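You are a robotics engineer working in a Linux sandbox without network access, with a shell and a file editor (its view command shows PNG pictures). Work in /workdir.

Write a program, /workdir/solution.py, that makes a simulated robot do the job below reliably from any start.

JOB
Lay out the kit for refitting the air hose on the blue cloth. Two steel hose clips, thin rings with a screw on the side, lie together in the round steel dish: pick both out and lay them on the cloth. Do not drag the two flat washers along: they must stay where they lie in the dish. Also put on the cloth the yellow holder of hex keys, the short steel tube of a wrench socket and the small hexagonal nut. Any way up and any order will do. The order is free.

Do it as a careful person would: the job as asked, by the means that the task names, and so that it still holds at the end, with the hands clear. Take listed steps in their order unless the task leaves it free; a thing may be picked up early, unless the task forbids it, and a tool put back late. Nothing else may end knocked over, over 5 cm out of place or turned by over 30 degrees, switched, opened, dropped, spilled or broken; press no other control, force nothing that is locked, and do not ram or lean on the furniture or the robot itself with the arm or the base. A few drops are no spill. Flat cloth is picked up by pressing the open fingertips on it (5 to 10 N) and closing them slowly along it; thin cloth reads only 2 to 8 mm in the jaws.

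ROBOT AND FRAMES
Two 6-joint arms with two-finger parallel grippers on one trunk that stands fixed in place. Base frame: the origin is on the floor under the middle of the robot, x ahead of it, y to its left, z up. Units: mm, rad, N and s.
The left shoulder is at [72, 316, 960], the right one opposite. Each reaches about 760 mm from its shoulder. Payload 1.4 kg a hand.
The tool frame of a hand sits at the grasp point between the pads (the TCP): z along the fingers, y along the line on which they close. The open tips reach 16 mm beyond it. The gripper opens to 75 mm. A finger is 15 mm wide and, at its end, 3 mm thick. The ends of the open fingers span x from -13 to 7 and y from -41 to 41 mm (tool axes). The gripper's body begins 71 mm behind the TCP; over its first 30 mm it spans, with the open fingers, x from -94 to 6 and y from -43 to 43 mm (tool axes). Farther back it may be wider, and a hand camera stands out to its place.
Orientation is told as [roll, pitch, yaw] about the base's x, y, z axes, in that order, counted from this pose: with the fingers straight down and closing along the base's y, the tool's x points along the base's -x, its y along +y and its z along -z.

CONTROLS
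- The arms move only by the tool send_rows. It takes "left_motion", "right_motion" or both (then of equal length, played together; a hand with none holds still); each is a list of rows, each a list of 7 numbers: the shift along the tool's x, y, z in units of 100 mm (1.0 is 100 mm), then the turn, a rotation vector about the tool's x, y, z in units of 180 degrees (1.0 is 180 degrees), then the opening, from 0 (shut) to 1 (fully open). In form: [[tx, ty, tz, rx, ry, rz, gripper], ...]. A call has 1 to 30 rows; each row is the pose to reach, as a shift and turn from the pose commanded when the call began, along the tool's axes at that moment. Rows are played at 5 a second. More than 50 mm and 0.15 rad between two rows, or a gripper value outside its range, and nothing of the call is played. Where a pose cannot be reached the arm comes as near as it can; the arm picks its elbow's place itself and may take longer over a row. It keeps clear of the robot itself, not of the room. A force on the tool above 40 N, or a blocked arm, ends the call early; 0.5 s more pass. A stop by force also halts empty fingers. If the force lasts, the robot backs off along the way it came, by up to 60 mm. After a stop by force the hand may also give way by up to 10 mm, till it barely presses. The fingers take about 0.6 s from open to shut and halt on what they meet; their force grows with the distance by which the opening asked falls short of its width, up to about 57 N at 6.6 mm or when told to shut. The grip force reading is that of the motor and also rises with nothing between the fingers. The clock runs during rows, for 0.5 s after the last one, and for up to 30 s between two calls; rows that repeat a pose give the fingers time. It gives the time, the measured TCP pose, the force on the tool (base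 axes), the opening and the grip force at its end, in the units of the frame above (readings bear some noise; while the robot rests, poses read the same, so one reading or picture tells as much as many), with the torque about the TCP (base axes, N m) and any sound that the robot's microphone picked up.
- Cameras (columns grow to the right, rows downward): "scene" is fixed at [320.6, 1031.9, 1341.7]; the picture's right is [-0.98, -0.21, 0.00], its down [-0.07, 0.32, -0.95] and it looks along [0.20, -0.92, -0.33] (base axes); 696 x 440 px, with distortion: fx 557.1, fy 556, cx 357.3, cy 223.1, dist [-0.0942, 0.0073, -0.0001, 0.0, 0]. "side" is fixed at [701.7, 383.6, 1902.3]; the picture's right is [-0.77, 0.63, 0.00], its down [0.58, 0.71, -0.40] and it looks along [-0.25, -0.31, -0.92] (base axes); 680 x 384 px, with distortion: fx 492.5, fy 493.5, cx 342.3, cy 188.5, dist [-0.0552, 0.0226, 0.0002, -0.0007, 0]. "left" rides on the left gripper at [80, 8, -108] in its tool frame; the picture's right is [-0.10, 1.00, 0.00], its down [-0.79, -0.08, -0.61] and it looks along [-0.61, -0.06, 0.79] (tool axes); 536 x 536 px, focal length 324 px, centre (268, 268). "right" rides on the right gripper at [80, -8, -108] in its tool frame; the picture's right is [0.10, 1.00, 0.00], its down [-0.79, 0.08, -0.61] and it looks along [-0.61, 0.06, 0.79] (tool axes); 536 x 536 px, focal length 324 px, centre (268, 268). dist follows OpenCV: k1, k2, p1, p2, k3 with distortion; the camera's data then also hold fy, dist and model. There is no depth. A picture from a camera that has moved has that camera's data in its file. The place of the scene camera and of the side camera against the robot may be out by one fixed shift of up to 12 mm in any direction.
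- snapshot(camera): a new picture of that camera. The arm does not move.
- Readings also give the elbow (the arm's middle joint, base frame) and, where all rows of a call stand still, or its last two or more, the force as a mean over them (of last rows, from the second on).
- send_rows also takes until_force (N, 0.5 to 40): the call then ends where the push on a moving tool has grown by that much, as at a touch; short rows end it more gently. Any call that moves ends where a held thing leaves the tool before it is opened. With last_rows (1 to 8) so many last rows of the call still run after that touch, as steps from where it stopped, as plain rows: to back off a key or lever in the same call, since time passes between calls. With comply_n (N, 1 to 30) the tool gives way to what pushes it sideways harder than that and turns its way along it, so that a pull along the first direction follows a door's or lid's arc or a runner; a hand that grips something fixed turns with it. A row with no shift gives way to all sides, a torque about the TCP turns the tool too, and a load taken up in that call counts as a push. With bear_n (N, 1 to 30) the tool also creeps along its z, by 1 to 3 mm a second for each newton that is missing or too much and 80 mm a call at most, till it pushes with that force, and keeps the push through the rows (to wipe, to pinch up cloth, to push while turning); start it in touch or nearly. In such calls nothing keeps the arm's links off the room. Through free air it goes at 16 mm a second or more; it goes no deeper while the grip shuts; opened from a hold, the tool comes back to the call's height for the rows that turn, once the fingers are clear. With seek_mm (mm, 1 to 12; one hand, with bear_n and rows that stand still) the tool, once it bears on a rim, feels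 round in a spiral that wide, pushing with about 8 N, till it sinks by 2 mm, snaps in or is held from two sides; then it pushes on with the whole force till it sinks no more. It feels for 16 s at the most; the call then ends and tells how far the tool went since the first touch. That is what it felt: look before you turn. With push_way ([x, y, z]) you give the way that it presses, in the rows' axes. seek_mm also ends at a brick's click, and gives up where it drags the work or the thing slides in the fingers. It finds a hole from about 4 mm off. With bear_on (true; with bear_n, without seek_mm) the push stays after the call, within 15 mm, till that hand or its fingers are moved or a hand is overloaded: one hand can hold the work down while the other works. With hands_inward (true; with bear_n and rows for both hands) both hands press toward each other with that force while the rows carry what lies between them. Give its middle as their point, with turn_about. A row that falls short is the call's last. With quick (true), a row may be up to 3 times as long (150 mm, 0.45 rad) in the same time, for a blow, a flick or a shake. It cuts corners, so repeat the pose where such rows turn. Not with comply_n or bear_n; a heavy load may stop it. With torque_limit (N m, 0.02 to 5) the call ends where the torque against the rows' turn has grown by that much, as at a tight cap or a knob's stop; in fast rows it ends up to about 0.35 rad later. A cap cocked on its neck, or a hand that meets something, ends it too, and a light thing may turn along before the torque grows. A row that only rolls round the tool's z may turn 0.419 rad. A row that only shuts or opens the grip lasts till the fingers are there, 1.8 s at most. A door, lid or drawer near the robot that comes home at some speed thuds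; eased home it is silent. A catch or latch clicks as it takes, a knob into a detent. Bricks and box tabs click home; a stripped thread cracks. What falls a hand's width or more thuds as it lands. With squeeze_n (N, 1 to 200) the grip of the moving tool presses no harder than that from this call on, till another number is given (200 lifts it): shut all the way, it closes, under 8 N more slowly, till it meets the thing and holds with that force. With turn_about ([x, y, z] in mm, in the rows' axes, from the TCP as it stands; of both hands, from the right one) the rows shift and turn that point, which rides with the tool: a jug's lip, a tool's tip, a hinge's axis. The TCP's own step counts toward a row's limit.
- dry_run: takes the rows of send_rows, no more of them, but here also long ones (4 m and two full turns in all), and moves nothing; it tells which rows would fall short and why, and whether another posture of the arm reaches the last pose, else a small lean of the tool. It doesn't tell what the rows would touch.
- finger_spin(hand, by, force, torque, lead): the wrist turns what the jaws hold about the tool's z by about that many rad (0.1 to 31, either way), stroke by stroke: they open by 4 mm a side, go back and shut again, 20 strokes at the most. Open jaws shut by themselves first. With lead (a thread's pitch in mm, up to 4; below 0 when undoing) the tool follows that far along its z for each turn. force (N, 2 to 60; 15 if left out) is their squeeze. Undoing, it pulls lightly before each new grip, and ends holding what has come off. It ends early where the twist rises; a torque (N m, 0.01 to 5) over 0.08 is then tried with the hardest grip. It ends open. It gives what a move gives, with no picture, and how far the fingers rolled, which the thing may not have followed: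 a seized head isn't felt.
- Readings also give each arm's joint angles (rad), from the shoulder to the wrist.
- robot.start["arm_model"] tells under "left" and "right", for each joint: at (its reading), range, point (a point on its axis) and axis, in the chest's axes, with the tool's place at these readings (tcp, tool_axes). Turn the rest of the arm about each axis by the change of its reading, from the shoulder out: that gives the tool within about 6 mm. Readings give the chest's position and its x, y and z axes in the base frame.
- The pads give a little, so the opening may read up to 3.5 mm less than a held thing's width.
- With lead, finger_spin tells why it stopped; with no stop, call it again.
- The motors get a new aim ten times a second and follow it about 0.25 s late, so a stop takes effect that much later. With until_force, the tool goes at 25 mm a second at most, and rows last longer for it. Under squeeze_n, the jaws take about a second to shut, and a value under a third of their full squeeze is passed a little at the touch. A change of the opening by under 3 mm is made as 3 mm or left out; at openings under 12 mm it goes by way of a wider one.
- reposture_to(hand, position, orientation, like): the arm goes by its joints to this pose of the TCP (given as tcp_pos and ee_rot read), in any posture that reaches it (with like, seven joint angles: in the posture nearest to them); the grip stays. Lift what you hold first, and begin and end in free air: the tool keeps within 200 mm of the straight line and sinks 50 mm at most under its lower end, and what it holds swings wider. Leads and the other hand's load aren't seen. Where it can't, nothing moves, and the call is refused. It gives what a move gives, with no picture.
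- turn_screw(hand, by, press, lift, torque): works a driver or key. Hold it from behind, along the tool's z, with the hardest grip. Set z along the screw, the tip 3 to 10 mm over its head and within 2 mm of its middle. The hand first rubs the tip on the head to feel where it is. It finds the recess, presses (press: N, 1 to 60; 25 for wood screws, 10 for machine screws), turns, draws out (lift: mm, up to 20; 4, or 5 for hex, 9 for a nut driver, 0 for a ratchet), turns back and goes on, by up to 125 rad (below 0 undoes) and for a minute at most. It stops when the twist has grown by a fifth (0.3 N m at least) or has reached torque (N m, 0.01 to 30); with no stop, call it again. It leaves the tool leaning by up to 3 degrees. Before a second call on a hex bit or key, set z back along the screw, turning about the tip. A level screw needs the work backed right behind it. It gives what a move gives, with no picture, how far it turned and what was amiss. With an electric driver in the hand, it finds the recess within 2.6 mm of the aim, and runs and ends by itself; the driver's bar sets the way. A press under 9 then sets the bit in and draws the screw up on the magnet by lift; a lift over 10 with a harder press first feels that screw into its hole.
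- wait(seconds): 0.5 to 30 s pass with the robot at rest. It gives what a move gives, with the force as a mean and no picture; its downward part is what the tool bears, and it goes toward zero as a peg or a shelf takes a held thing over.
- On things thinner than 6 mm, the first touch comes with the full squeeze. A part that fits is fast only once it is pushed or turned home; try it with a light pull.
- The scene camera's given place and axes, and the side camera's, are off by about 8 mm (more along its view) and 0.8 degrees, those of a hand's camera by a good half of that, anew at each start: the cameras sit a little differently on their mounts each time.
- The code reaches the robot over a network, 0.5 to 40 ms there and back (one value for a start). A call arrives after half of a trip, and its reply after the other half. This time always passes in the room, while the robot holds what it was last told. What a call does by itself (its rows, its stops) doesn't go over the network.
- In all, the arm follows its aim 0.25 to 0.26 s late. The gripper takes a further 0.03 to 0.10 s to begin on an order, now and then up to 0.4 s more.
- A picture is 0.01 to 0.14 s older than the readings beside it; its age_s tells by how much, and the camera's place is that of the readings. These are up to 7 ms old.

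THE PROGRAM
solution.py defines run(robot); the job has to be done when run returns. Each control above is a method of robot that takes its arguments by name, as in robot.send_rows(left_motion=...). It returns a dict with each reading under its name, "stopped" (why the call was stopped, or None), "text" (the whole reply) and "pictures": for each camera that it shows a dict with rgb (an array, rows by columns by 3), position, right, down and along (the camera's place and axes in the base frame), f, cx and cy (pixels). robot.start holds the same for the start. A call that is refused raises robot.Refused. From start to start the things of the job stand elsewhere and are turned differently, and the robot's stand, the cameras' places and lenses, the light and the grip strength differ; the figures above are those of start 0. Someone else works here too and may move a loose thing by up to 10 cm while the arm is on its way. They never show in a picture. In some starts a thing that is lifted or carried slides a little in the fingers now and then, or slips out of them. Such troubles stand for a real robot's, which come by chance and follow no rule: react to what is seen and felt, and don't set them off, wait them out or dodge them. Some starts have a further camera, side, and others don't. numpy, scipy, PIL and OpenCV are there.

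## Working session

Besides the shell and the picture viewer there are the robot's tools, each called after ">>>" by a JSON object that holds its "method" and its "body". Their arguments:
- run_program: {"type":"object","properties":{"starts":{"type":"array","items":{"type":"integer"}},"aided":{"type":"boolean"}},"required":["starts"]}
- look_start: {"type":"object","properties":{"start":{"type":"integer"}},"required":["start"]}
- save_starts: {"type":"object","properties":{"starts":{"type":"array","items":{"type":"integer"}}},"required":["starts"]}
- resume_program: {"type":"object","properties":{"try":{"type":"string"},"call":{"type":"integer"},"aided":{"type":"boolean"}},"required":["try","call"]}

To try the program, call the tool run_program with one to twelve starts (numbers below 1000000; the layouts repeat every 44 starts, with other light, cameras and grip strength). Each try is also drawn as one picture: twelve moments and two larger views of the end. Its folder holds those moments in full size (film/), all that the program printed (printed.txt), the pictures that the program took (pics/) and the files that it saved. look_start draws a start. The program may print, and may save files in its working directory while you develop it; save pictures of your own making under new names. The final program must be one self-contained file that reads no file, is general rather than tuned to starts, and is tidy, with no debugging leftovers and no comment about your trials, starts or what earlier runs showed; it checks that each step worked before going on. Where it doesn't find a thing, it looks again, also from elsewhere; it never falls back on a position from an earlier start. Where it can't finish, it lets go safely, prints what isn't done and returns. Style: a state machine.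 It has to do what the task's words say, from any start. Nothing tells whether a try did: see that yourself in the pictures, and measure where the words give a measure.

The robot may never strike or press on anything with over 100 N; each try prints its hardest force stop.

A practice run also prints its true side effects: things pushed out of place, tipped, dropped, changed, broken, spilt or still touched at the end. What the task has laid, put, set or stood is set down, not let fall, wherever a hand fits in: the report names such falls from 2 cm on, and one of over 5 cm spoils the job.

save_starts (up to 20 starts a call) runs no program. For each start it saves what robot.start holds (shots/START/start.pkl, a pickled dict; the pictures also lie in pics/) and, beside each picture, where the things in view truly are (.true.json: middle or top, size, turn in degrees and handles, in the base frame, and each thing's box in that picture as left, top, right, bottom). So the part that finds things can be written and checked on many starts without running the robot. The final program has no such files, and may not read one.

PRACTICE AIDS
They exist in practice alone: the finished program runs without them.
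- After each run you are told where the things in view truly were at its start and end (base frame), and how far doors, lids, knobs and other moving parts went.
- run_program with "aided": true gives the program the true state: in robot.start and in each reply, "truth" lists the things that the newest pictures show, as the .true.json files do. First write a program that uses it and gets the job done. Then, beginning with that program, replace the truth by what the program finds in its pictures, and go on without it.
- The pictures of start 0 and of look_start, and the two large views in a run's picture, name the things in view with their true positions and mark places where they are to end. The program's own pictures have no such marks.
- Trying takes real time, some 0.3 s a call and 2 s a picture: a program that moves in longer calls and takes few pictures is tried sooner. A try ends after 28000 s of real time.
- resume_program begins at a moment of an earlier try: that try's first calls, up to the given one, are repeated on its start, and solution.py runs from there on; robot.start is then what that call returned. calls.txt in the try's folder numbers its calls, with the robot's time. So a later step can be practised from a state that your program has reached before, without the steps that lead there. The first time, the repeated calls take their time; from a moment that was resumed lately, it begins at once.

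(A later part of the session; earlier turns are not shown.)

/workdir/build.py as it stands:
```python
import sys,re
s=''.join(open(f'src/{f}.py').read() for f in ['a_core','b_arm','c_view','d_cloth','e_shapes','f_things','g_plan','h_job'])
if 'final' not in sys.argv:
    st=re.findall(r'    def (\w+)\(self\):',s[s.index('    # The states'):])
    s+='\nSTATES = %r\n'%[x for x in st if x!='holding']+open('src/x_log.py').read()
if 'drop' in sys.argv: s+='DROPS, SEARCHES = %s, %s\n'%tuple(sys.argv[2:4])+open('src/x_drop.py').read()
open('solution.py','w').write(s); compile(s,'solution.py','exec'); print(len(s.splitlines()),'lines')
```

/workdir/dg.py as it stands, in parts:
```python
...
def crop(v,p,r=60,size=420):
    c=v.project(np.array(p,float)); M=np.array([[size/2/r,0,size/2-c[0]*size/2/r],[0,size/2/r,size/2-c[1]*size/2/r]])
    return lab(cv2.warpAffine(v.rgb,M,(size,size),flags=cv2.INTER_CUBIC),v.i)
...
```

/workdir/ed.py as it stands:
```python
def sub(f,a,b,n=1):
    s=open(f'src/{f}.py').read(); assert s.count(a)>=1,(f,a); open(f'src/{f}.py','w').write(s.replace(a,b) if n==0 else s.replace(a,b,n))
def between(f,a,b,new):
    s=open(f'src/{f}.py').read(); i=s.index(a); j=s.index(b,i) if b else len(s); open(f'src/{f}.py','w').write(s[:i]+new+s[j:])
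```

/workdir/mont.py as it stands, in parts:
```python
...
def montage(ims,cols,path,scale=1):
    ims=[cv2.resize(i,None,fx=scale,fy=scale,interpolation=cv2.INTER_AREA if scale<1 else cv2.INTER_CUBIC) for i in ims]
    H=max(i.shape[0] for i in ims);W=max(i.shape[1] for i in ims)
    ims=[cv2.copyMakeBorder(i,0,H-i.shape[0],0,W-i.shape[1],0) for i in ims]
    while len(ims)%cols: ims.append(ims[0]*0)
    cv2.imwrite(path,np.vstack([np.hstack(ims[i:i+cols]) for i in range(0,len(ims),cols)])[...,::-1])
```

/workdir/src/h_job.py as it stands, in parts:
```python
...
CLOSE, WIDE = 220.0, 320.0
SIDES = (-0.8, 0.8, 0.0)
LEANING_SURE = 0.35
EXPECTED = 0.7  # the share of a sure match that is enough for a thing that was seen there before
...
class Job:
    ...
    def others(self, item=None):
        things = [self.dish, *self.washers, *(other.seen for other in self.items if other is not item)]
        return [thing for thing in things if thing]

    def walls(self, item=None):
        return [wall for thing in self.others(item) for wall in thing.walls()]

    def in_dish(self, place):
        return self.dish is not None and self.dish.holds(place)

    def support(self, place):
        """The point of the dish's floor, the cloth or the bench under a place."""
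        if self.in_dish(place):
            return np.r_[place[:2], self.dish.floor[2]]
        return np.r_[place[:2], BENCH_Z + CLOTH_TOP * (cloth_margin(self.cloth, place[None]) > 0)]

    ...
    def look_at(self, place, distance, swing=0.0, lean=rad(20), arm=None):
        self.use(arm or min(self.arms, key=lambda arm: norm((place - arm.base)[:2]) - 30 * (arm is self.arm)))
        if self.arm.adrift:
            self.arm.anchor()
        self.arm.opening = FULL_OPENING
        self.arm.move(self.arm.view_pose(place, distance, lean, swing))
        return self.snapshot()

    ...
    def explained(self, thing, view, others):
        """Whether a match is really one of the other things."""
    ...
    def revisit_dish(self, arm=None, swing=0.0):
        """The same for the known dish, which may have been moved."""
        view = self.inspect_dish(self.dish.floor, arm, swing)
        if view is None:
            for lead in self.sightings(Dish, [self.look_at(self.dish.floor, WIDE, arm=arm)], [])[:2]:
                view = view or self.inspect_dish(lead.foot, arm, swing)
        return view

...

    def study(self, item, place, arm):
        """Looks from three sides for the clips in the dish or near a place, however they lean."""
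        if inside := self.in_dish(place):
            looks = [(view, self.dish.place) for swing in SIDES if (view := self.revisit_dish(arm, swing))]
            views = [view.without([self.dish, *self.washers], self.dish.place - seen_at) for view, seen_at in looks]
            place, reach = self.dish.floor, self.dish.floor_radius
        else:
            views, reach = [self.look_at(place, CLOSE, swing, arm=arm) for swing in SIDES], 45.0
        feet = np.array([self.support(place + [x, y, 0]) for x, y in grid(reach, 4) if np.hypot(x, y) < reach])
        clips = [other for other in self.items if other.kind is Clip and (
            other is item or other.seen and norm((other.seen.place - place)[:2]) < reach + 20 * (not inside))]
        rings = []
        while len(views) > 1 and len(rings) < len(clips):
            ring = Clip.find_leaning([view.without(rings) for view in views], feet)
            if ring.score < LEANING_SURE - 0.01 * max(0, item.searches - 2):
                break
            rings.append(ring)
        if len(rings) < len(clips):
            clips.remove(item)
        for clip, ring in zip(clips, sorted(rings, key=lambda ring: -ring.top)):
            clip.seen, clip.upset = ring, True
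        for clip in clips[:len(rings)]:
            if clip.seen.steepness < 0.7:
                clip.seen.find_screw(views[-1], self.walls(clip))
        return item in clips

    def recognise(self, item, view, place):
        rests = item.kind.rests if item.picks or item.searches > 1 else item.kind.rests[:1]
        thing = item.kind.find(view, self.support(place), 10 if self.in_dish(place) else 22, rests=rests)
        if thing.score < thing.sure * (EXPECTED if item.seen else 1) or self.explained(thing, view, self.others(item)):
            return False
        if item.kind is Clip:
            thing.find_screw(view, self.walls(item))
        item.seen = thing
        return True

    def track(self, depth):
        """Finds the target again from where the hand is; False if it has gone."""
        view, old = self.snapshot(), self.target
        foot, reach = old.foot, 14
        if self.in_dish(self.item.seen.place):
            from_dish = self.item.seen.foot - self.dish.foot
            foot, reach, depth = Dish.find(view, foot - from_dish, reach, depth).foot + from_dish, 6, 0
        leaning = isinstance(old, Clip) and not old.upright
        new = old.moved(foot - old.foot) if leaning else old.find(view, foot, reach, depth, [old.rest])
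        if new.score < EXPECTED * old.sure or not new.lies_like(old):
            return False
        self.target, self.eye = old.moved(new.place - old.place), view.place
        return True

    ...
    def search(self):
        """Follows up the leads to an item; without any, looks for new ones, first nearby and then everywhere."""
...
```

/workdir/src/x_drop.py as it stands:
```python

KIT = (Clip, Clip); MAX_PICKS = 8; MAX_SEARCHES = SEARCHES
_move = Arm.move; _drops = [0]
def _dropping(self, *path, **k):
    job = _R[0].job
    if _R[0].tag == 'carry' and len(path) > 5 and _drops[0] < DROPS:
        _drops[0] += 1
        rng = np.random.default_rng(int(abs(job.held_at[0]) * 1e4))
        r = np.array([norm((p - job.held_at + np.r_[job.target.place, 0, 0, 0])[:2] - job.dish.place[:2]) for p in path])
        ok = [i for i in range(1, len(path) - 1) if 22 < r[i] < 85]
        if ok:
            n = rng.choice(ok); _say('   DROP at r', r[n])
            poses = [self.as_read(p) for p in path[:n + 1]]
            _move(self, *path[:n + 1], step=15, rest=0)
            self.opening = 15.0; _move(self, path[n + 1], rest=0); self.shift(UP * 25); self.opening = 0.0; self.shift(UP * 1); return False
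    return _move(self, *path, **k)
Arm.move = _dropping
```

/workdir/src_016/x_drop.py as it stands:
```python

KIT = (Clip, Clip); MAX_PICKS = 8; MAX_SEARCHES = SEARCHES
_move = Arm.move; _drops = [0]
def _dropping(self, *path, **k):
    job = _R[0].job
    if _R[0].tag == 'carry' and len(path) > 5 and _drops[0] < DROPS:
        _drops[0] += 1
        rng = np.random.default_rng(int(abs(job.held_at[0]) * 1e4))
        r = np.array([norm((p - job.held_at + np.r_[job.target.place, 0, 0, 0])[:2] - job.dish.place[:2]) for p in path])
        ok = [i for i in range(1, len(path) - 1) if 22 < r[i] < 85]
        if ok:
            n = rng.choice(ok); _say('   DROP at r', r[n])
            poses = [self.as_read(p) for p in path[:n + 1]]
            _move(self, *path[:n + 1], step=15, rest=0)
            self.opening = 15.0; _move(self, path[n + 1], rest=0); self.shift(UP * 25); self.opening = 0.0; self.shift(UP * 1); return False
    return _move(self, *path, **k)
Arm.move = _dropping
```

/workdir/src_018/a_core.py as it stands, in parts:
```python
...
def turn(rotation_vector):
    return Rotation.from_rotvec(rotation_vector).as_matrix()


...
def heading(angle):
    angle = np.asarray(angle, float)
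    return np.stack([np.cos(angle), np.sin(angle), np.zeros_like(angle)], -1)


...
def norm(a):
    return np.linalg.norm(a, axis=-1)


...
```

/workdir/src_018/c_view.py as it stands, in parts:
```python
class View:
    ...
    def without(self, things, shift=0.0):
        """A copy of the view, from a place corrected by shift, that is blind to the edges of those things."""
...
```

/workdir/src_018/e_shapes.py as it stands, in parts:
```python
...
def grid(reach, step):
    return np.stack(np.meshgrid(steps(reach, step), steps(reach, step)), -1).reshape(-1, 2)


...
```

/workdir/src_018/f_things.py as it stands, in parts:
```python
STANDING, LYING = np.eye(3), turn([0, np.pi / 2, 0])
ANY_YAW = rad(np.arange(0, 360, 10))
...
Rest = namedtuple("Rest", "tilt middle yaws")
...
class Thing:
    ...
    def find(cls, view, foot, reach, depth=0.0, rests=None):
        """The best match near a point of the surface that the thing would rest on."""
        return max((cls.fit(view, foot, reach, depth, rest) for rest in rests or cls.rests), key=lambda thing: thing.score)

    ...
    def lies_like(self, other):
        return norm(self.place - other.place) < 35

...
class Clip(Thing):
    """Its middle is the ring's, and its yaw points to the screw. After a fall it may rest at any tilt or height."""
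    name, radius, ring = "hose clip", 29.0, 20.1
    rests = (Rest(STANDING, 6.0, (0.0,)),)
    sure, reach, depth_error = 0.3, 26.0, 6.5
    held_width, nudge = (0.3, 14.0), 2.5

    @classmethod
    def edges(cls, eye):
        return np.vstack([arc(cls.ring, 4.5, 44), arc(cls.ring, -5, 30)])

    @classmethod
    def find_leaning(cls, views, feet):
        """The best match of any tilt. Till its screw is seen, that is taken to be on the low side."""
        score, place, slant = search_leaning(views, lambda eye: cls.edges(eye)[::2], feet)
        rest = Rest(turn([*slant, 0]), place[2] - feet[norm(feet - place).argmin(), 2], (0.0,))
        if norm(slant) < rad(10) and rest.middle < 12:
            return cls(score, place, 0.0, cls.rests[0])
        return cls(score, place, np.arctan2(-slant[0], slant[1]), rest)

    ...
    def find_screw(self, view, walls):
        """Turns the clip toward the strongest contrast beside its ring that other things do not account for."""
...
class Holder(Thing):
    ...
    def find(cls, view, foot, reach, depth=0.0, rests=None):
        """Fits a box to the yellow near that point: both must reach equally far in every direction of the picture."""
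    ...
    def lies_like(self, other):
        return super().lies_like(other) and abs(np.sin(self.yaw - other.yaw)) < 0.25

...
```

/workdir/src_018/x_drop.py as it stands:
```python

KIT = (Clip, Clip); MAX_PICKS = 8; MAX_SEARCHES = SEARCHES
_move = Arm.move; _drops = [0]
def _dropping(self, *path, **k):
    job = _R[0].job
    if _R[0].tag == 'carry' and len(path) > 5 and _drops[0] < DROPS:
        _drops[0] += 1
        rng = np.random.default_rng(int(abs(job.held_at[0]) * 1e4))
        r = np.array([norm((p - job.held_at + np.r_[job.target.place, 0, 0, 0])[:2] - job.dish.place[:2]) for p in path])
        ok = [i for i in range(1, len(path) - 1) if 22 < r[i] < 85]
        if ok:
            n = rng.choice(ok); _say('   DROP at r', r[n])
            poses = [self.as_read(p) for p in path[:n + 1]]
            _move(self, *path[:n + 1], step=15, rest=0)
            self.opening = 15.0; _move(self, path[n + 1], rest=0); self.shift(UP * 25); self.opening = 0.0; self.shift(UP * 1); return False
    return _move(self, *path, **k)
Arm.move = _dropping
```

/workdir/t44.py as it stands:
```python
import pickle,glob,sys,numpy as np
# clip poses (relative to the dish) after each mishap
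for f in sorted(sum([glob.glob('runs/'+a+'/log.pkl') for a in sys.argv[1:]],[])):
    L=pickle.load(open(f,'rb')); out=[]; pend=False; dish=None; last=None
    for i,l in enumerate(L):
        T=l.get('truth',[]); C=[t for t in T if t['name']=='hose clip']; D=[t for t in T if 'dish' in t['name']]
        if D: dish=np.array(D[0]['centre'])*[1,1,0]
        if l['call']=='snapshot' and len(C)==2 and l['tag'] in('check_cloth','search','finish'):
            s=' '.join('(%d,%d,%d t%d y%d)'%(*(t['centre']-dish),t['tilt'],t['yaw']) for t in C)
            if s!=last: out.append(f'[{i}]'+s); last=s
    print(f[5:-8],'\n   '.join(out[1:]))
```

```bash
cd /workdir && python3 - <<'E'
from ed import *
sub('f_things','''    rests = (Rest(STANDING, 6.0, (0.0,)),)
    sure, reach, depth_error = 0.3''','''    rests = (Rest(STANDING, 6.0, (0.0,)), *(Rest(turn(heading(yaw) * np.pi / 2), 28.0, (0.0,)) for yaw in ANY_YAW[:18:2]))
    sure, reach, depth_error = 0.3''')
between('h_job','    def study(','    def track(','''    def study(self, item, place, arm):
        """Looks from three sides for a clip in the dish or near a place, however it leans, and for its twin if that is near."""
        if self.in_dish(place):
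            looks = [(view, self.dish.place) for swing in SIDES if (view := self.revisit_dish(arm, swing))]
            views = [view.without([self.dish, *self.washers], self.dish.place - seen_at) for view, seen_at in looks]
            place = self.dish.floor
        else:
            views = [self.look_at(place, CLOSE, swing, arm=arm) for swing in SIDES]
        feet = np.array([self.support(place + [x, y, 0]) for x, y in grid(STUDY_REACH, 4) if np.hypot(x, y) < STUDY_REACH])
        twins = [other for other in self.items if other is not item and other.kind is Clip
                 and other.seen and norm((other.seen.place - place)[:2]) < STUDY_REACH + 8]
        rings = []
        while len(views) > 1 and len(rings) <= len(twins):
            ring = Clip.find_leaning([view.without(rings) for view in views], feet)
            if ring.score < LEANING_SURE - 0.01 * max(0, item.searches - 2):
                break
            rings.append(ring)
        if len(rings) > len(twins):
            clips = sorted([item, *twins], key=self.items.index)
        else:
            clips = [twins[0] if ring.lies_like(twins[0].seen) else item for ring in rings]
        for clip, ring in zip(clips, sorted(rings, key=lambda ring: -ring.top)):
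            clip.seen, clip.upset = ring, True
        for clip in clips:
            if clip.seen.steepness < 0.7:
                clip.seen.find_screw(views[-1], self.walls(clip))
        return item in clips

    def recognise(self, item, view, place):
        """Notes the item as seen if one view shows it near a place. One view is not enough for a tilted clip."""
        any_rest = item.kind is not Clip and (item.picks or item.searches > 1)
        reach = 10 if self.in_dish(place) else 22
        thing = item.kind.find(view, self.support(place), reach, rests=None if any_rest else item.kind.rests[:1])
        if thing.score < thing.sure * (EXPECTED if item.seen else 1) or self.explained(thing, view, self.others(item)):
            return False
        if item.kind is Clip:
            thing.find_screw(view, self.walls(item))
        item.seen = thing
        return True

''')
sub('h_job','LEANING_SURE = 0.35','STUDY_REACH, LEANING_SURE = 63.0, 0.35')
E
python3 build.py drop 2 5
```

```text
1555 lines
```

>>> {"method": "run_program", "body": {"starts": [35,36,38,40,41,29], "aided": true}}

```text
start 35: the program ran to its end; ended at 237 s after 175 calls; force stops 0; side effects: none; picture: runs/021_start35/film.png
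truly, at the start (base frame, mm): hose clip middle [550.0, -20.0, 900.0], turned -90.0 degrees; shop cloth middle [600.0, -200.0, 881.0], its own corners [[491.0, -112.0, 881.0], [513.0, -309.0, 881.0], [710.0, -289.0, 883.0], [689.0, -90.0, 881.0]], 100% lying open; hose clip middle [550.0, 22.0, 900.0], turned -90.0 degrees; nut middle [477.0, 122.0, 884.0], turned 76.0 degrees; socket middle [423.0, -145.0, 894.0], turned 108.0 degrees; hex key set middle [580.0, -356.0, 894.0], turned 147.0 degrees; washer middle [590.0, 0.0, 895.0], turned -90.0 degrees; washer middle [510.0, -10.0, 895.0], turned -90.0 degrees; steel parts dish middle [550.0, 0.0, 901.0], turned -90.0 degrees; data key middle [681.0, 300.0, 907.0], slid to -0.0 (shut 0.0, open 2.0); read key middle [711.0, 317.0, 907.0], slid to -0.0 (shut 0.0, open 2.0); erase key middle [711.0, 283.0, 907.0], slid to -0.0 (shut 0.0, open 2.0); fault code reader middle [723.0, 300.0, 891.0], turned -90.0 degrees
truly, at the end (base frame, mm): hose clip middle [549.0, -87.0, 899.0], turned -1.0 degrees; shop cloth middle [599.0, -200.0, 881.0], its own corners [[490.0, -112.0, 881.0], [513.0, -310.0, 881.0], [710.0, -288.0, 883.0], [688.0, -90.0, 881.0]], 100% lying open; hose clip middle [559.0, -164.0, 887.0], turned -76.0 degrees; nut middle [477.0, 122.0, 884.0], turned 76.0 degrees; socket middle [423.0, -145.0, 894.0], turned 108.0 degrees; hex key set middle [580.0, -356.0, 894.0], turned 147.0 degrees; washer middle [590.0, 0.0, 895.0], turned -90.0 degrees; washer middle [510.0, -10.0, 895.0], turned -90.0 degrees; cross-head screwdriver middle [642.0, -568.0, 893.0], turned -82.0 degrees
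truly, parts that move: data key slides from 0 (shut) to 2 (open) mm: -0 at the start, -0 to -0 on the way, -0 at the end; read key slides from 0 (shut) to 2 (open) mm: -0 at the start, -0 to -0 on the way, -0 at the end; erase key slides from 0 (shut) to 2 (open) mm: -0 at the start, -0 to -0 on the way, -0 at the end
Not done: a hose clip is not on the cloth.

start 36: the program ran to its end; ended at 335 s after 217 calls; force stops 0; side effects: hose clip was let fall 4 cm into its place; hose clip was let fall 2 cm into its place; picture: runs/021_start36/film.png
truly, at the start (base frame, mm): hose clip middle [550.0, -20.0, 900.0], turned -90.0 degrees; shop cloth middle [600.0, -200.0, 881.0], its own corners [[491.0, -112.0, 881.0], [513.0, -309.0, 881.0], [710.0, -289.0, 883.0], [689.0, -90.0, 881.0]], 100% lying open; hose clip middle [550.0, 22.0, 900.0], turned -90.0 degrees; nut middle [445.0, -18.0, 884.0], turned 45.0 degrees; socket middle [351.0, -185.0, 894.0], turned 175.0 degrees; hex key set middle [509.0, -411.0, 894.0], turned -28.0 degrees; washer middle [590.0, 0.0, 895.0], turned -90.0 degrees; washer middle [510.0, -10.0, 895.0], turned -90.0 degrees; steel parts dish middle [550.0, 0.0, 901.0], turned -90.0 degrees; data key middle [681.0, 300.0, 907.0], slid to -0.0 (shut 0.0, open 2.0); erase key middle [711.0, 283.0, 907.0], slid to -0.0 (shut 0.0, open 2.0); read key middle [711.0, 317.0, 907.0], slid to -0.0 (shut 0.0, open 2.0); fault code reader middle [723.0, 300.0, 891.0], turned -90.0 degrees
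truly, at the end (base frame, mm): hose clip middle [544.0, -39.0, 900.0], turned -89.0 degrees; shop cloth middle [600.0, -200.0, 881.0], its own corners [[491.0, -112.0, 881.0], [513.0, -309.0, 881.0], [710.0, -289.0, 883.0], [689.0, -90.0, 881.0]], 100% lying open; hose clip middle [556.0, -42.0, 909.0], turned -64.0 degrees; nut middle [445.0, -18.0, 884.0], turned 45.0 degrees; socket middle [351.0, -185.0, 894.0], turned 175.0 degrees; hex key set middle [509.0, -411.0, 894.0], turned -28.0 degrees; washer middle [590.0, 0.0, 895.0], turned -90.0 degrees; washer middle [510.0, -10.0, 895.0], turned -90.0 degrees; cross-head screwdriver middle [642.0, -568.0, 893.0], turned -82.0 degrees
truly, parts that move: data key slides from 0 (shut) to 2 (open) mm: -0 at the start, -0 to -0 on the way, -0 at the end; erase key slides from 0 (shut) to 2 (open) mm: -0 at the start, -0 to -0 on the way, -0 at the end; read key slides from 0 (shut) to 2 (open) mm: -0 at the start, -0 to -0 on the way, -0 at the end
Not done: a hose clip is not on the cloth.
Not done: a hose clip is not on the cloth.

start 38: the program ran to its end; ended at 290 s after 218 calls; force stops 0; side effects: none; picture: runs/021_start38/film.png
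truly, at the start (base frame, mm): hose clip middle [550.0, -70.0, 900.0], turned -90.0 degrees; shop cloth middle [600.0, -250.0, 881.0], its own corners [[491.0, -162.0, 881.0], [513.0, -359.0, 881.0], [710.0, -339.0, 883.0], [689.0, -140.0, 881.0]], 100% lying open; hose clip middle [550.0, -28.0, 900.0], turned -90.0 degrees; nut middle [358.0, 69.0, 884.0], turned -45.0 degrees; socket middle [364.0, -261.0, 894.0], turned -81.0 degrees; hex key set middle [599.0, -422.0, 894.0], turned 163.0 degrees; washer middle [590.0, -50.0, 895.0], turned -90.0 degrees; washer middle [510.0, -60.0, 895.0], turned -90.0 degrees; steel parts dish middle [550.0, -50.0, 901.0], turned -90.0 degrees; data key middle [681.0, 250.0, 907.0], slid to -0.0 (shut 0.0, open 2.0); erase key middle [711.0, 233.0, 907.0], slid to -0.0 (shut 0.0, open 2.0); read key middle [711.0, 267.0, 907.0], slid to -0.0 (shut 0.0, open 2.0); fault code reader middle [723.0, 250.0, 891.0], turned -90.0 degrees
truly, at the end (base frame, mm): hose clip middle [603.0, -260.0, 887.0], turned -89.0 degrees; shop cloth middle [604.0, -250.0, 881.0], its own corners [[494.0, -162.0, 881.0], [518.0, -359.0, 881.0], [715.0, -337.0, 883.0], [692.0, -139.0, 881.0]], 100% lying open; hose clip middle [558.0, -203.0, 887.0], turned -82.0 degrees; nut middle [358.0, 69.0, 884.0], turned -45.0 degrees; socket middle [364.0, -261.0, 894.0], turned -81.0 degrees; hex key set middle [599.0, -422.0, 894.0], turned 163.0 degrees; washer middle [590.0, -50.0, 895.0], turned -90.0 degrees; washer middle [510.0, -60.0, 895.0], turned -90.0 degrees; cross-head screwdriver middle [642.0, -618.0, 893.0], turned -82.0 degrees
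truly, parts that move: data key slides from 0 (shut) to 2 (open) mm: -0 at the start, -0 to -0 on the way, -0 at the end; erase key slides from 0 (shut) to 2 (open) mm: -0 at the start, -0 to -0 on the way, -0 at the end; read key slides from 0 (shut) to 2 (open) mm: -0 at the start, -0 to -0 on the way, -0 at the end

start 40: the program ran to its end; ended at 270 s after 211 calls; force stops 0; side effects: none; picture: runs/021_start40/film.png
truly, at the start (base frame, mm): hose clip middle [550.0, -120.0, 900.0], turned -90.0 degrees; shop cloth middle [600.0, -300.0, 881.0], its own corners [[491.0, -212.0, 881.0], [513.0, -409.0, 881.0], [710.0, -389.0, 883.0], [689.0, -190.0, 881.0]], 100% lying open; hose clip middle [550.0, -78.0, 900.0], turned -90.0 degrees; nut middle [408.0, 20.0, 884.0], turned -40.0 degrees; socket middle [428.0, -149.0, 894.0], turned -112.0 degrees; hex key set middle [512.0, -541.0, 894.0], turned -173.0 degrees; washer middle [590.0, -100.0, 895.0], turned -90.0 degrees; washer middle [510.0, -110.0, 895.0], turned -90.0 degrees; steel parts dish middle [550.0, -100.0, 901.0], turned -90.0 degrees; data key middle [681.0, 200.0, 907.0], slid to -0.0 (shut 0.0, open 2.0); read key middle [711.0, 217.0, 907.0], slid to -0.0 (shut 0.0, open 2.0); erase key middle [711.0, 183.0, 907.0], slid to -0.0 (shut 0.0, open 2.0); fault code reader middle [723.0, 200.0, 891.0], turned -90.0 degrees
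truly, at the end (base frame, mm): hose clip middle [555.0, -305.0, 885.0], turned 108.0 degrees; shop cloth middle [600.0, -300.0, 881.0], its own corners [[491.0, -211.0, 881.0], [513.0, -409.0, 881.0], [710.0, -389.0, 883.0], [689.0, -190.0, 881.0]], 100% lying open; hose clip middle [593.0, -243.0, 887.0], turned -99.0 degrees; nut middle [408.0, 20.0, 884.0], turned -40.0 degrees; socket middle [428.0, -149.0, 894.0], turned -112.0 degrees; hex key set middle [512.0, -541.0, 894.0], turned -173.0 degrees; washer middle [589.0, -99.0, 895.0], turned -90.0 degrees; washer middle [509.0, -109.0, 895.0], turned -91.0 degrees
truly, parts that move: data key slides from 0 (shut) to 2 (open) mm: -0 at the start, -0 to -0 on the way, -0 at the end; read key slides from 0 (shut) to 2 (open) mm: -0 at the start, -0 to -0 on the way, -0 at the end; erase key slides from 0 (shut) to 2 (open) mm: -0 at the start, -0 to -0 on the way, -0 at the end

start 41: the program ran to its end; ended at 284 s after 220 calls; force stops 0; side effects: none; picture: runs/021_start41/film.png
truly, at the start (base frame, mm): hose clip middle [550.0, -20.0, 900.0], turned -90.0 degrees; shop cloth middle [600.0, -200.0, 881.0], its own corners [[491.0, -112.0, 881.0], [513.0, -309.0, 881.0], [710.0, -289.0, 883.0], [689.0, -90.0, 881.0]], 100% lying open; hose clip middle [550.0, 22.0, 900.0], turned -90.0 degrees; nut middle [411.0, 46.0, 884.0], turned -52.0 degrees; socket middle [410.0, -4.0, 894.0], turned -84.0 degrees; hex key set middle [623.0, -350.0, 894.0], turned -171.0 degrees; washer middle [590.0, 0.0, 895.0], turned -90.0 degrees; washer middle [510.0, -10.0, 895.0], turned -90.0 degrees; steel parts dish middle [550.0, 0.0, 901.0], turned -90.0 degrees; data key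 middle [681.0, 300.0, 907.0], slid to -0.0 (shut 0.0, open 2.0); erase key middle [711.0, 283.0, 907.0], slid to -0.0 (shut 0.0, open 2.0); read key middle [711.0, 317.0, 907.0], slid to -0.0 (shut 0.0, open 2.0); fault code reader middle [723.0, 300.0, 891.0], turned -90.0 degrees
truly, at the end (base frame, mm): hose clip middle [561.0, -158.0, 885.0], turned 106.0 degrees; shop cloth middle [604.0, -199.0, 881.0], its own corners [[495.0, -110.0, 881.0], [517.0, -308.0, 881.0], [714.0, -287.0, 883.0], [692.0, -89.0, 881.0]], 100% lying open; hose clip middle [627.0, -187.0, 887.0], turned -98.0 degrees; nut middle [411.0, 46.0, 884.0], turned -52.0 degrees; socket middle [410.0, -4.0, 894.0], turned -84.0 degrees; hex key set middle [623.0, -350.0, 894.0], turned -171.0 degrees; washer middle [590.0, 0.0, 895.0], turned -90.0 degrees; washer middle [510.0, -10.0, 895.0], turned -90.0 degrees; cross-head screwdriver middle [642.0, -568.0, 893.0], turned -82.0 degrees
truly, parts that move: data key slides from 0 (shut) to 2 (open) mm: -0 at the start, -0 to -0 on the way, -0 at the end; erase key slides from 0 (shut) to 2 (open) mm: -0 at the start, -0 to -0 on the way, -0 at the end; read key slides from 0 (shut) to 2 (open) mm: -0 at the start, -0 to -0 on the way, -0 at the end

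start 29: the program ran to its end; ended at 737 s after 514 calls; force stops 0; side effects: washer was pushed out of place; screw dish was pushed out of place; picture: runs/021_start29/film.png
truly, at the start (base frame, mm): hose clip middle [550.0, -20.0, 900.0], turned -90.0 degrees; shop cloth middle [600.0, -200.0, 881.0], its own corners [[491.0, -112.0, 881.0], [513.0, -309.0, 881.0], [710.0, -289.0, 883.0], [689.0, -90.0, 881.0]], 100% lying open; hose clip middle [550.0, 22.0, 900.0], turned -90.0 degrees; nut middle [339.0, 59.0, 884.0], turned 123.0 degrees; socket middle [420.0, -144.0, 894.0], turned -47.0 degrees; hex key set middle [591.0, -409.0, 894.0], turned 78.0 degrees; washer middle [590.0, 0.0, 895.0], turned -90.0 degrees; washer middle [510.0, -10.0, 895.0], turned -90.0 degrees; steel parts dish middle [550.0, 0.0, 901.0], turned -90.0 degrees; data key middle [681.0, 300.0, 907.0], slid to -0.0 (shut 0.0, open 2.0); erase key middle [711.0, 283.0, 907.0], slid to -0.0 (shut 0.0, open 2.0); read key middle [711.0, 317.0, 907.0], slid to -0.0 (shut 0.0, open 2.0); fault code reader middle [723.0, 300.0, 891.0], turned -90.0 degrees
truly, at the end (base frame, mm): hose clip middle [609.0, -137.0, 903.0], turned -63.0 degrees; shop cloth middle [602.0, -212.0, 883.0], its own corners [[512.0, -117.0, 881.0], [511.0, -314.0, 881.0], [709.0, -296.0, 883.0], [685.0, -128.0, 922.0]], 87% lying open; hose clip middle [504.0, -171.0, 886.0], turned -33.0 degrees; nut middle [339.0, 59.0, 884.0], turned 123.0 degrees; socket middle [420.0, -144.0, 894.0], turned -47.0 degrees; hex key set middle [591.0, -409.0, 894.0], turned 78.0 degrees; washer middle [622.0, -93.0, 896.0], turned -65.0 degrees; washer middle [604.0, -152.0, 896.0], turned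 -71.0 degrees; cross-head screwdriver middle [642.0, -568.0, 893.0], turned -82.0 degrees
truly, parts that move: data key slides from 0 (shut) to 2 (open) mm: -0 at the start, -0 to -0 on the way, -0 at the end; erase key slides from 0 (shut) to 2 (open) mm: -0 at the start, -0 to -0 on the way, -0 at the end; read key slides from 0 (shut) to 2 (open) mm: -0 at the start, -0 to -0 on the way, -0 at the end
Not done: a washer is not seen where it lay in the dish.
Not done: a hose clip is not on the cloth.
```

```bash
cd /workdir; python3 tr.py '021_*' | cut -c1-520; python3 t44.py '021_start35' '021_start36' '021_start29'
```

```text
021_start29 FIND_CLOTH[4] c(606,-200) FIND_DISH[38] 
  Clip/r[45] p8.5 d f-2 w0.6 DROP PUT_BACK[71] c(606,-201) LEAN.53t0[82] LEAN.52t0[82] 
  Clip/r[82] LEAN.61t0[88] LEAN.53t0[88] p8.3 d f0 w3.4 DROP PUT_BACK[111] c(606,-201) rec-Cl.01[118] LEAN.37t0[124] LEAN.31t0[124] rec-Cl.17[152] LEAN.39t0[158] LEAN.31t83[158] rec-Cl.01[160] LEAN.28t54[166] LEAN.31t52[180] rec-Cl.02[182] LEAN.23t54[188] rec-Cl0.07[190] LEAN.30t19[196] LEAN.30t72[232] rec-Cl.18[235] LEAN.41t50[241] 
  Clip/l[241] rec-Cl0.00[243] LEAN.42t65[249] 
  Clip/r[250] LEAN.31t58[283] LEAN.43t0[296] 
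  Clip/r[296] LEAN.33t89[312] LEAN.40t0[318] 
  Clip/r[318] LEAN.35t0[334] p4.2 tra-Cl.20[336] RETREAT[336] LEAN.34t85[353] rec-Cl.17[372] LEAN.31t10[378] rec-Cl.07[380] LEAN.35t86[386] 
  Clip/r[386] p6.8 d f-2 w2.5 f21 f18 c(606,-204) 
  Clip/r[430] p4.9 d f2 d f0 w2.8 f15 f14 c(607,-208) 
  fin[500] t=718.8
021_start35 FIND_CLOTH[4] c(604,-208) FIND_DISH[38] 
  Clip/r[45] p7.7 d f-1 w3.1 DROP PUT_BACK[73] c(605,-209) rec-Cl.05[80] LEAN.47t88[86] 
  Clip/r[86] p7.0 d f-0 w3.4 DROP PUT_BACK[111] c(605,-208) LEAN.50t0[122] 
  Clip/r[122] LEAN.51t0[128] p5.3 d f1 w3.2 f0 c(604,-209) 
  fin[171] t=222.8
021_start36 FIND_CLOTH[4] c(596,-206) FIND_DISH[38] 
  Clip/r[45] p7.3 d f-2 w0.8 DROP PUT_BACK[72] c(596,-206) rec-Cl.23[79] LEAN.42t0[85] 
  Clip/r[85] LEAN.58t0[91] LEAN.56t0[91] p6.6 d f0 w2.5 DROP PUT_BACK[114] c(596,-207) LEAN.60t5[125] LEAN.42t0[125] 
  Clip/r[125] LEAN.59t5[131] LEAN.40t70[131] p10.8 d fFAIL-3 w1.0 f-4 c(596,-208) rec-Cl.10[167] LEAN.19t11[173] LEAN.60t3[181] LEAN.40t90[181] 
  Clip/r[181] LEAN.58t5[187] LEAN.42t103[187] p11.1 d fFAIL-0 w0.0 PUT_BACK[202] c(596,-208) LEAN.59t3[213] LEAN.41t0[213] 
  fin[213] t=314.3
021_start38 FIND_CLOTH[4] c(594,-255) FIND_DISH[38] 
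  Clip/r[45] p5.2 d f-1 w2.9 DROP PUT_BACK[71] c(594,-256) LEAN.59t0[82] LEAN.54t0[82] 
  Clip/r[82] LEAN.61t0[88] LEAN.57t0[88] p9.4 d f2 w2.8 DROP PUT_BACK[112] c(595,-256) LEAN.45t21[123] LEAN.45t0[123] 
  Clip/r[123] LEAN.47t22[129] LEAN.44t0[129] p11.4 d fFAIL-2 w3.2 f-7 c(596,-257) 
  Clip/r[170] LEAN.49t0[176] p3.2 d f2 w3.2 f1 c(599,-257) 
  fin[215] t=283.3
021_start40 FIND_CLOTH[4] c(602,-300) FIND_DISH[33] 
  Clip/r[39] p4.6 d f-1 w2.4 DROP PUT_BACK[65] c(602,-301) rec-Cl.01[72] LEAN.60t0[78] 
  Clip/r[78] LEAN.57t0[84] LEAN.57t0[84] p8.0 d f2 w3.1 DROP PUT_BACK[106] c(603,-301) rec-Cl.01[113] LEAN.52t53[119] LEAN.51t0[119] 
  Clip/r[119] LEAN.54t0[125] LEAN.48t51[125] p9.9 d fFAIL-0 w3.8 f-20 c(604,-300) 
  Clip/r[167] LEAN.54t0[173] p2.8 d f0 w3.1 f5 c(604,-301) 
  fin[208] t=263.5
021_start41 FIND_CLOTH[4] c(601,-202) FIND_DISH[38] 
  Clip/r[45] p8.6 d f-0 w0.6 DROP PUT_BACK[70] c(600,-202) LEAN.62t0[81] LEAN.51t0[81] 
  Clip/r[81] LEAN.55t0[87] LEAN.42t0[87] p5.4 d f-2 w2.8 DROP PUT_BACK[111] c(601,-203) rec-Cl0.02[118] LEAN.58t0[124] 
  Clip/r[124] p1.8 d f-1 w0.6 f-0 c(603,-203) 
  Clip/r[167] LEAN.61t0[173] p7.8 d f0 w4.0 f-0 c(605,-202) 
  fin[216] t=271.5
021_start29 [76](1,-40,900 t0 y-80) (0,22,900 t0 y-90)
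   [116](1,-40,900 t0 y-80) (1,-66,928 t8 y-83)
   [428](18,-38,900 t0 y-50) (-64,-56,906 t102 y-17)
   [498](27,-30,903 t4 y-63) (-78,-64,886 t175 y-33)
021_start35 [78](-1,-87,899 t91 y-1) (0,22,900 t0 y-90)
   [116](-1,-87,899 t91 y-1) (0,-23,900 t0 y-79)
   [169](-1,-87,899 t91 y-1) (9,-164,887 t0 y-76)
021_start36 [77](-6,-40,900 t0 y-91) (0,22,900 t0 y-90)
   [119](-6,-39,900 t0 y-89) (5,-42,909 t2 y-64)
   [165](-6,-39,900 t0 y-89) (6,-42,909 t2 y-64)
```

```bash
cd /workdir && awk -F'[][]' '$2>=125' runs/021_start36/trace.txt | grep -v "== \|sight\|dish" | cut -c1-200; echo; awk -F'[][]' '$2>=378 && $2<=430' runs/021_start29/trace.txt | grep -v "== \|sight" | cut -c1-200; python3 - <<'E'
from dg import *
ims=[]
V,L=views('runs/021_start36')
for i in (127,129,131,135): ims.append(crop(V[i],[550,-40,905],75,360))
V,L=views('runs/021_start29')
for i in (120,122,124,392): ims.append(crop(V[i],[552,-62,920],75,360))
V,L=views('runs/021_start35')
for i in (80,82,84,86): ims.append(crop(V[i],[552,-88,900],75,360))
montage(ims,4,'mine/m.png',1)
E
```

```text
[125]    leaning s0.60 [554.1 -43.5 911.8] tilt 5 y 0
[125]    leaning s0.42 [543.  -41.3 903.4] tilt 0 y 0
[131]    leaning s0.59 [554.9 -43.5 911.7] tilt 5 y 0
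[131]    leaning s0.40 [523.4 -50.3 918.4] tilt 70 y 164
[131]    plan 10.8  out [-2.5 -0.4  0. ] grip [ 3.7 -3.7 27.1] [57.8 32.   0. ] spot [ 541.3 -161.8  882.    16.    32.     0. ]
[133]    track True Dish s0.41 [546.7  -3.6 885.3] y0 miss [ 29.4  -3.  -94.8]
[135]    track True Dish s0.43 [549.5  -0.8 881.2] y0 miss [  4.4  -0.1 -53.6]
[145]    feel False at [ 0.3 -0.2 -2.8]
[145]    after touch miss [-0.   0.3  2.8]
[147]    width 1.0 pose [530.4 -55.3 921.4  57.8  31.5   0.4] stopped None
[148]    width 1.0 pose [527.5 -56.2 959.1  57.9  32.    0. ] stopped None
[149]    width 1.0 pose [ 540.4 -159.1  932.4   16.7   31.3   -0.1] stopped None
[160]    feel True at [ 0.1 -0.2 -4.4]
[160]    width 1.0 pose [ 541.5 -162.   903.8   16.4   31.9   -0.1] stopped None
[165]    cloth [ 595.9 -207.7    0.1] [-89]
[167]    recognise False Clip s0.10 [ 566.3 -166.9  882. ] y0
[173]    leaning s0.19 [ 563.6 -167.3  883.4] tilt 11 y 50
[181]    leaning s0.60 [555.1 -43.9 910.7] tilt 3 y 0
[181]    leaning s0.40 [524.9 -51.2 916.4] tilt 90 y 174
[187]    leaning s0.58 [555.6 -43.5 911.5] tilt 5 y 0
[187]    leaning s0.42 [519.6 -49.8 918.6] tilt 103 y -10
[187]    plan 11.1  out [-1.3 -2.2  0. ] grip [ 3.6  0.5 27.9] [67.1 32.   0. ] spot [ 541.8 -162.3  882.    15.9   32.     0. ]
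[189]    track True Dish s0.42 [547.2  -5.9 887.4] y0 miss [ 32.4  -9.8 -92.3]
[191]    track True Dish s0.47 [546.1  -2.9 886.1] y0 miss [  4.4   1.6 -48.7]
[200]    feel False at [ 0.4  0.7 -0.1]
[200]    after touch miss [-0.8  0.1  0.1]
[202]    width 0.0 pose [524.  -51.6 934.7  67.1  31.8   0.1] stopped None
[207]    cloth [ 596.4 -208.3    0.1] [-89]
[213]    leaning s0.59 [555.1 -43.2 911.9] tilt 3 y 0
[213]    leaning s0.41 [543.2 -41.4 903.4] tilt 0 y 0
[217] cpu 74.499719081

[378]    leaning s0.31 [560.8 -36.6 904.1] tilt 10 y 68
[380]    recognise False Clip s0.07 [511.4  -6.3 880. ] y0
[386]    leaning s0.35 [553.1 -34.4 899.7] tilt 86 y -6
[388]    recognise True Clip s0.23 [586.2 -22.8 880. ] y230
[388]    plan 6.8  out [2.5 0.  0. ] grip [-0.8 18.8  0. ] [10. 41.  0.] spot [ 598.8 -131.2  882.    17.4   41.     0. ]
[390]    track True Clip s0.44 [568.3 -34.2 890.3] y0 miss [ 18.1  -6.3 -79.7]
[392]    track True Clip s0.48 [560.3 -39.3 897.3] y0 miss [ -8.9  -5.9 -44. ]
[394]    track True Clip s0.42 [562.3 -39.3 899.4] y0 miss [  3.5  -0.6 -26.8]
[407]    feel True at [ 2.9  1.1 -1.7]
[407]    after touch miss [ 0.2 -0.9  0. ]
[409]    width 2.5 pose [561.6 -19.6 901.   10.1  41.1  -0.2] stopped None
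[410]    width 2.5 pose [564.2 -19.4 926.9  10.   41.   -0.2] stopped None
[411]    width 2.0 pose [ 596.9 -113.2  917.5   18.9   41.8    1.6] stopped None
[417]    feel True at [ 2.  17.8 21.1]
[422]    feel True at [ 4.1 19.  17.5]
[422]    width 0.8 pose [ 602.9 -112.3  902.7   20.2   45.7    2.3] stopped None
[428]    cloth [ 606.5 -204.3    0.1] [-482]
[430]    recognise True Clip s0.38 [ 623.9 -117.3  882. ] y250
```

View /workdir/mine/m.png

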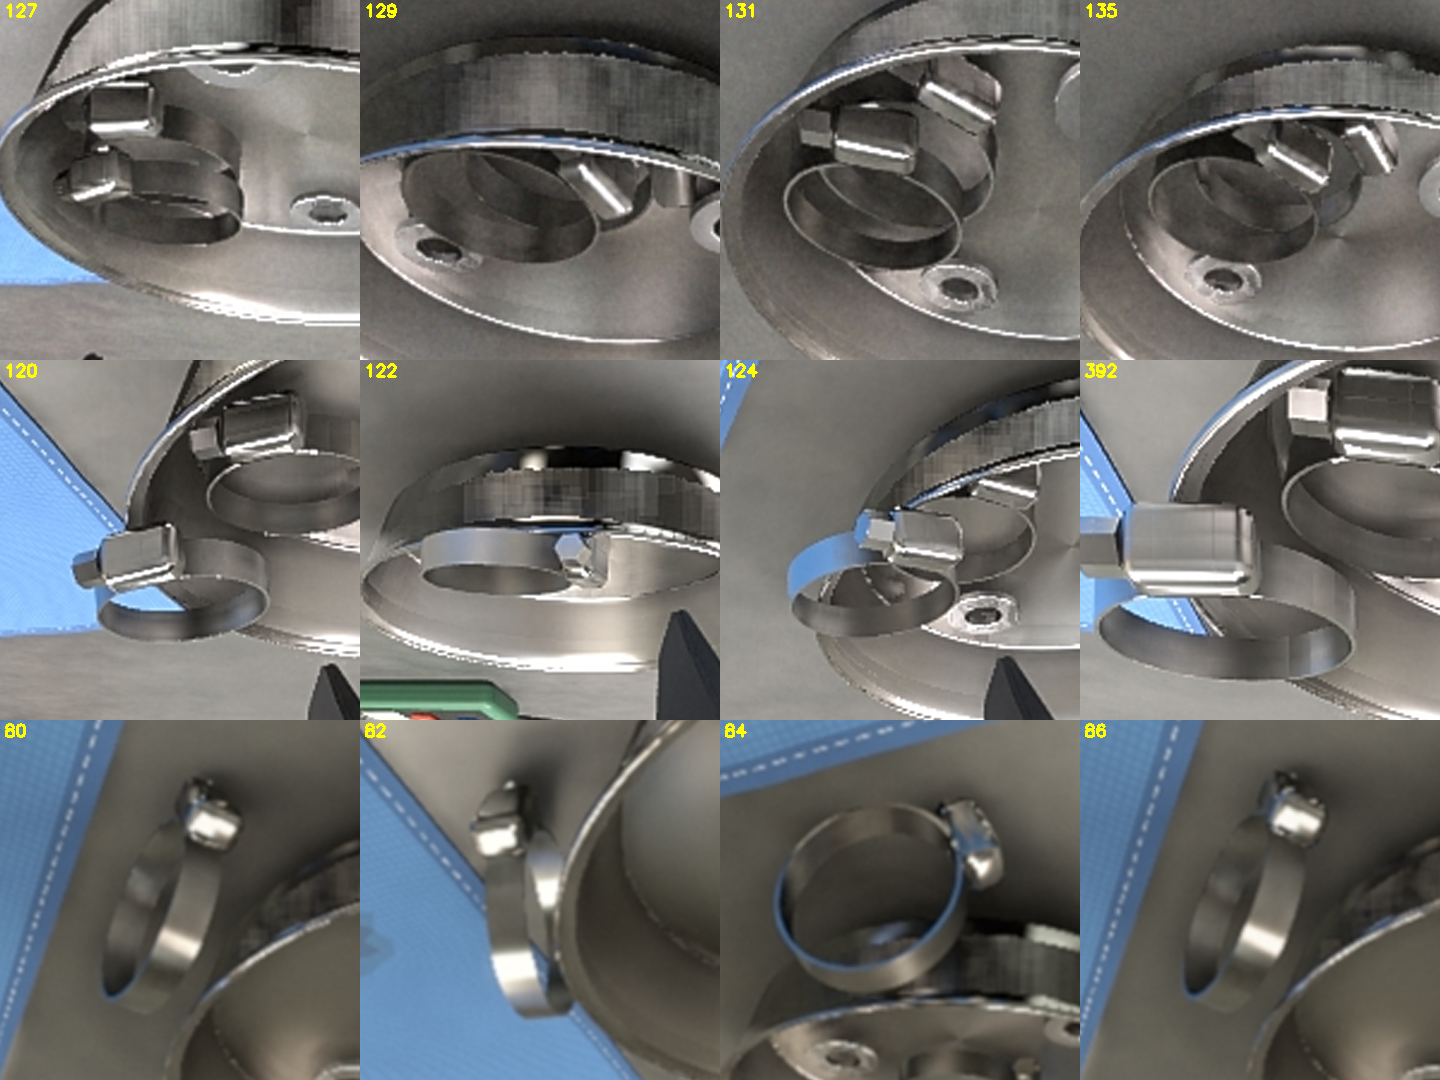

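```bash
cd /workdir && awk -F'[][]' '$2>=166 && $2<=388' runs/021_start29/trace.txt | grep "dish\|leaning\|sightings Dish\|prepare\|STOP" | cut -c1-130 | head -70
```

```text
[166]    leaning s0.28 [548.6 -65.5 904.2] tilt 54 y 83
[172]    dish False Dish s0.38 [554.1  -0.6 885.4] y0
[174]    sightings Dish s0.34 [542.1 -17.1 899.4] y0
[176]    dish False Dish s0.38 [554.1  -0.6 885.4] y0
[178]    dish True Dish s0.39 [555.9  -2.8 883.6] y0
[180]    dish True Dish s0.39 [553.4   1.5 886.1] y0
[180]    leaning s0.31 [501.9  -0.5 928.2] tilt 52 y -111
[188]    leaning s0.23 [579.1 -89.1 910.2] tilt 54 y 90
[196]    leaning s0.30 [ 605.8 -444.5  895.6] tilt 19 y -15
[224]    dish True Dish s0.36 [554.2   2.6 883.7] y0
[226]    dish False Dish s0.36 [554.2   2.6 883.7] y0
[228]    sightings Dish s0.31 [546.8 -10.8 897.7] y0; Dish s0.24 [657.6 387.7 880. ] y0
[230]    dish True Dish s0.40 [556.4  -3.8 884.1] y0
[232]    dish True Dish s0.36 [552.9   1.  886.1] y0
[232]    leaning s0.30 [536.7 -48.7 919.3] tilt 72 y 15
[241]    leaning s0.41 [712.9 360.4 908.7] tilt 50 y -153
[241] == prepare Clip left t=376.9
[249]    leaning s0.42 [716.1 369.2 910.4] tilt 65 y -176
[250] == prepare Clip right t=394.9
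[252]    dish False Dish s0.36 [552.9   1.  886.1] y0
[254]    sightings Dish s0.31 [542.4 -15.4 900.1] y0; Dish s0.25 [660.2 387.4 880. ] y0
[256]    dish False Dish s0.36 [552.9   1.  886.1] y0
[258]    dish False Dish s0.36 [552.9   1.  886.1] y0
[260]    dish True Dish s0.41 [555.7  -4.4 883.2] y0
[262]    dish False Dish s0.41 [555.7  -4.4 883.2] y0
[264]    sightings Dish s0.39 [557.9   1.2 880. ] y0
[266]    dish False Dish s0.41 [555.7  -4.4 883.2] y0
[268]    dish False Dish s0.41 [555.7  -4.4 883.2] y0
[270]    sightings Dish s0.35 [560.3   1.8 880. ] y0; Dish s0.25 [659.5 384.9 880. ] y0
[272]    dish True Dish s0.41 [552.8   3.5 885. ] y0
[274]    dish True Dish s0.39 [555.3  -4.8 883.6] y0
[276]    dish False Dish s0.39 [555.3  -4.8 883.6] y0
[278]    sightings Dish s0.42 [558.6   0.9 880. ] y0; Dish s0.25 [658.2 387.5 880. ] y0
[280]    dish False Dish s0.39 [555.3  -4.8 883.6] y0
[283]    dish False Dish s0.39 [555.3  -4.8 883.6] y0
[283]    leaning s0.31 [499.6  17.4 917.5] tilt 58 y -150
[288]    dish False Dish s0.39 [555.3  -4.8 883.6] y0
[290]    sightings Dish s0.34 [555.2  -3.2 880. ] y0; Dish s0.24 [659.2 385.8 880. ] y0
[292]    dish True Dish s0.42 [553.    3.2 884.5] y0
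[294]    dish True Dish s0.43 [556.   -2.6 883.6] y0
[296]    dish True Dish s0.38 [553.2   1.3 885.8] y0
[296]    leaning s0.43 [558.7 -37.5 903.6] tilt 0 y 0
[296] == prepare Clip right t=463.9
[298]    dish False Dish s0.38 [553.2   1.3 885.8] y0
[300]    sightings Dish s0.34 [541.9 -16.4 899.8] y0; Dish s0.26 [659.2 386.6 880. ] y0
[302]    dish False Dish s0.38 [553.2   1.3 885.8] y0
[304]    dish False Dish s0.38 [553.2   1.3 885.8] y0
[306]    dish True Dish s0.41 [556.   -4.8 883.6] y0
[308]    dish False Dish s0.41 [556.   -4.8 883.6] y0
[310]    sightings Dish s0.39 [558.8   1.5 880. ] y0; Dish s0.27 [656.8 385.5 880. ] y0
[312]    dish True Dish s0.40 [552.5   0.8 885.8] y0
[312]    leaning s0.33 [530.7 -49.4 922.2] tilt 89 y -163
[314]    dish True Dish s0.36 [554.1   3.2 884.1] y0
[316]    dish True Dish s0.40 [555.6  -4.1 884. ] y0
[318]    dish True Dish s0.36 [553.6   1.4 886.1] y0
[318]    leaning s0.40 [558.2 -37.5 904.2] tilt 0 y 0
[318] == prepare Clip right t=498.9
[320]    dish False Dish s0.36 [553.6   1.4 886.1] y0
[322]    sightings Dish s0.31 [546.2 -15.1 900.1] y0; Dish s0.26 [659.1 386.7 880. ] y0
[324]    dish False Dish s0.36 [553.6   1.4 886.1] y0
[326]    dish False Dish s0.36 [553.6   1.4 886.1] y0
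[328]    dish True Dish s0.41 [555.8  -4.7 884.1] y0
[330]    dish False Dish s0.41 [555.8  -4.7 884.1] y0
[332]    sightings Dish s0.42 [559.7   2.2 880. ] y0
[334]    dish True Dish s0.39 [552.7   1.2 885.8] y0
[334]    leaning s0.35 [551.1 -42.1 909.9] tilt 0 y 0
[340]    dish False Dish s0.39 [552.7   1.2 885.8] y0
[342]    sightings Dish s0.31 [542.2 -17.2 899.8] y0; Dish s0.26 [659.4 385.9 880. ] y0
[344]    dish False Dish s0.39 [552.7   1.2 885.8] y0
[347]    dish True Dish s0.38 [695. 324. 889.] y0
```

```bash
cd /workdir && cat > t55.py <<'E'
import re,glob,numpy as np
np.set_printoptions(precision=2,suppress=True)
first=[];allv=[];false=0;wide=[]
for f in sorted(glob.glob('runs/01[3-9]*/trace.txt')+glob.glob('runs/02*/trace.txt')):
    T=open(f).read().split('\n'); n=0
    for a,b in zip(T,T[1:]):
        if 'dish True' in b:
            s=float(re.search(r's(-?\d\.\d\d)',b).group(1)); w=[float(x) for x in re.findall(r'Washer s(\d\.\d\d)',a)]+[0,0]
            allv.append([s,max(w)]); 
            if n==0: first.append([s,*sorted(w)[::-1][:2]])
            n+=1
        if 'dish False' in b: false+=1; 
    k=[t for t in T if 'sightings Dish' in t][:1]
    if k: wide.append(([float(x) for x in re.findall(r'Dish s(\d\.\d\d)',k[0])]+[0])[:2])
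    c=sum('dish False' in t for t in T)
    if c: print(f,c)
for x in(first,allv,wide): print(len(x)); print(np.percentile(x,[0,2,10,50,90,100],axis=0).T)
E
python3 t55.py; grep "^\[347\]" runs/021_start29/trace.txt | cut -c1-200
```

```text
runs/016_start28/trace.txt 6
runs/017_start41/trace.txt 2
runs/021_start29/trace.txt 37
54
[[0.51 0.53 0.58 0.62 0.66 0.69]
 [0.48 0.52 0.54 0.62 0.73 0.81]
 [0.34 0.35 0.37 0.52 0.66 0.79]]
584
[[0.36 0.38 0.43 0.57 0.65 0.75]
 [0.   0.23 0.35 0.58 0.73 0.86]]
54
[[0.5  0.52 0.53 0.63 0.7  0.73]
 [0.   0.   0.   0.23 0.29 0.36]]
[347]    sightings 
[347]    dish True Dish s0.38 [695. 324. 889.] y0
```

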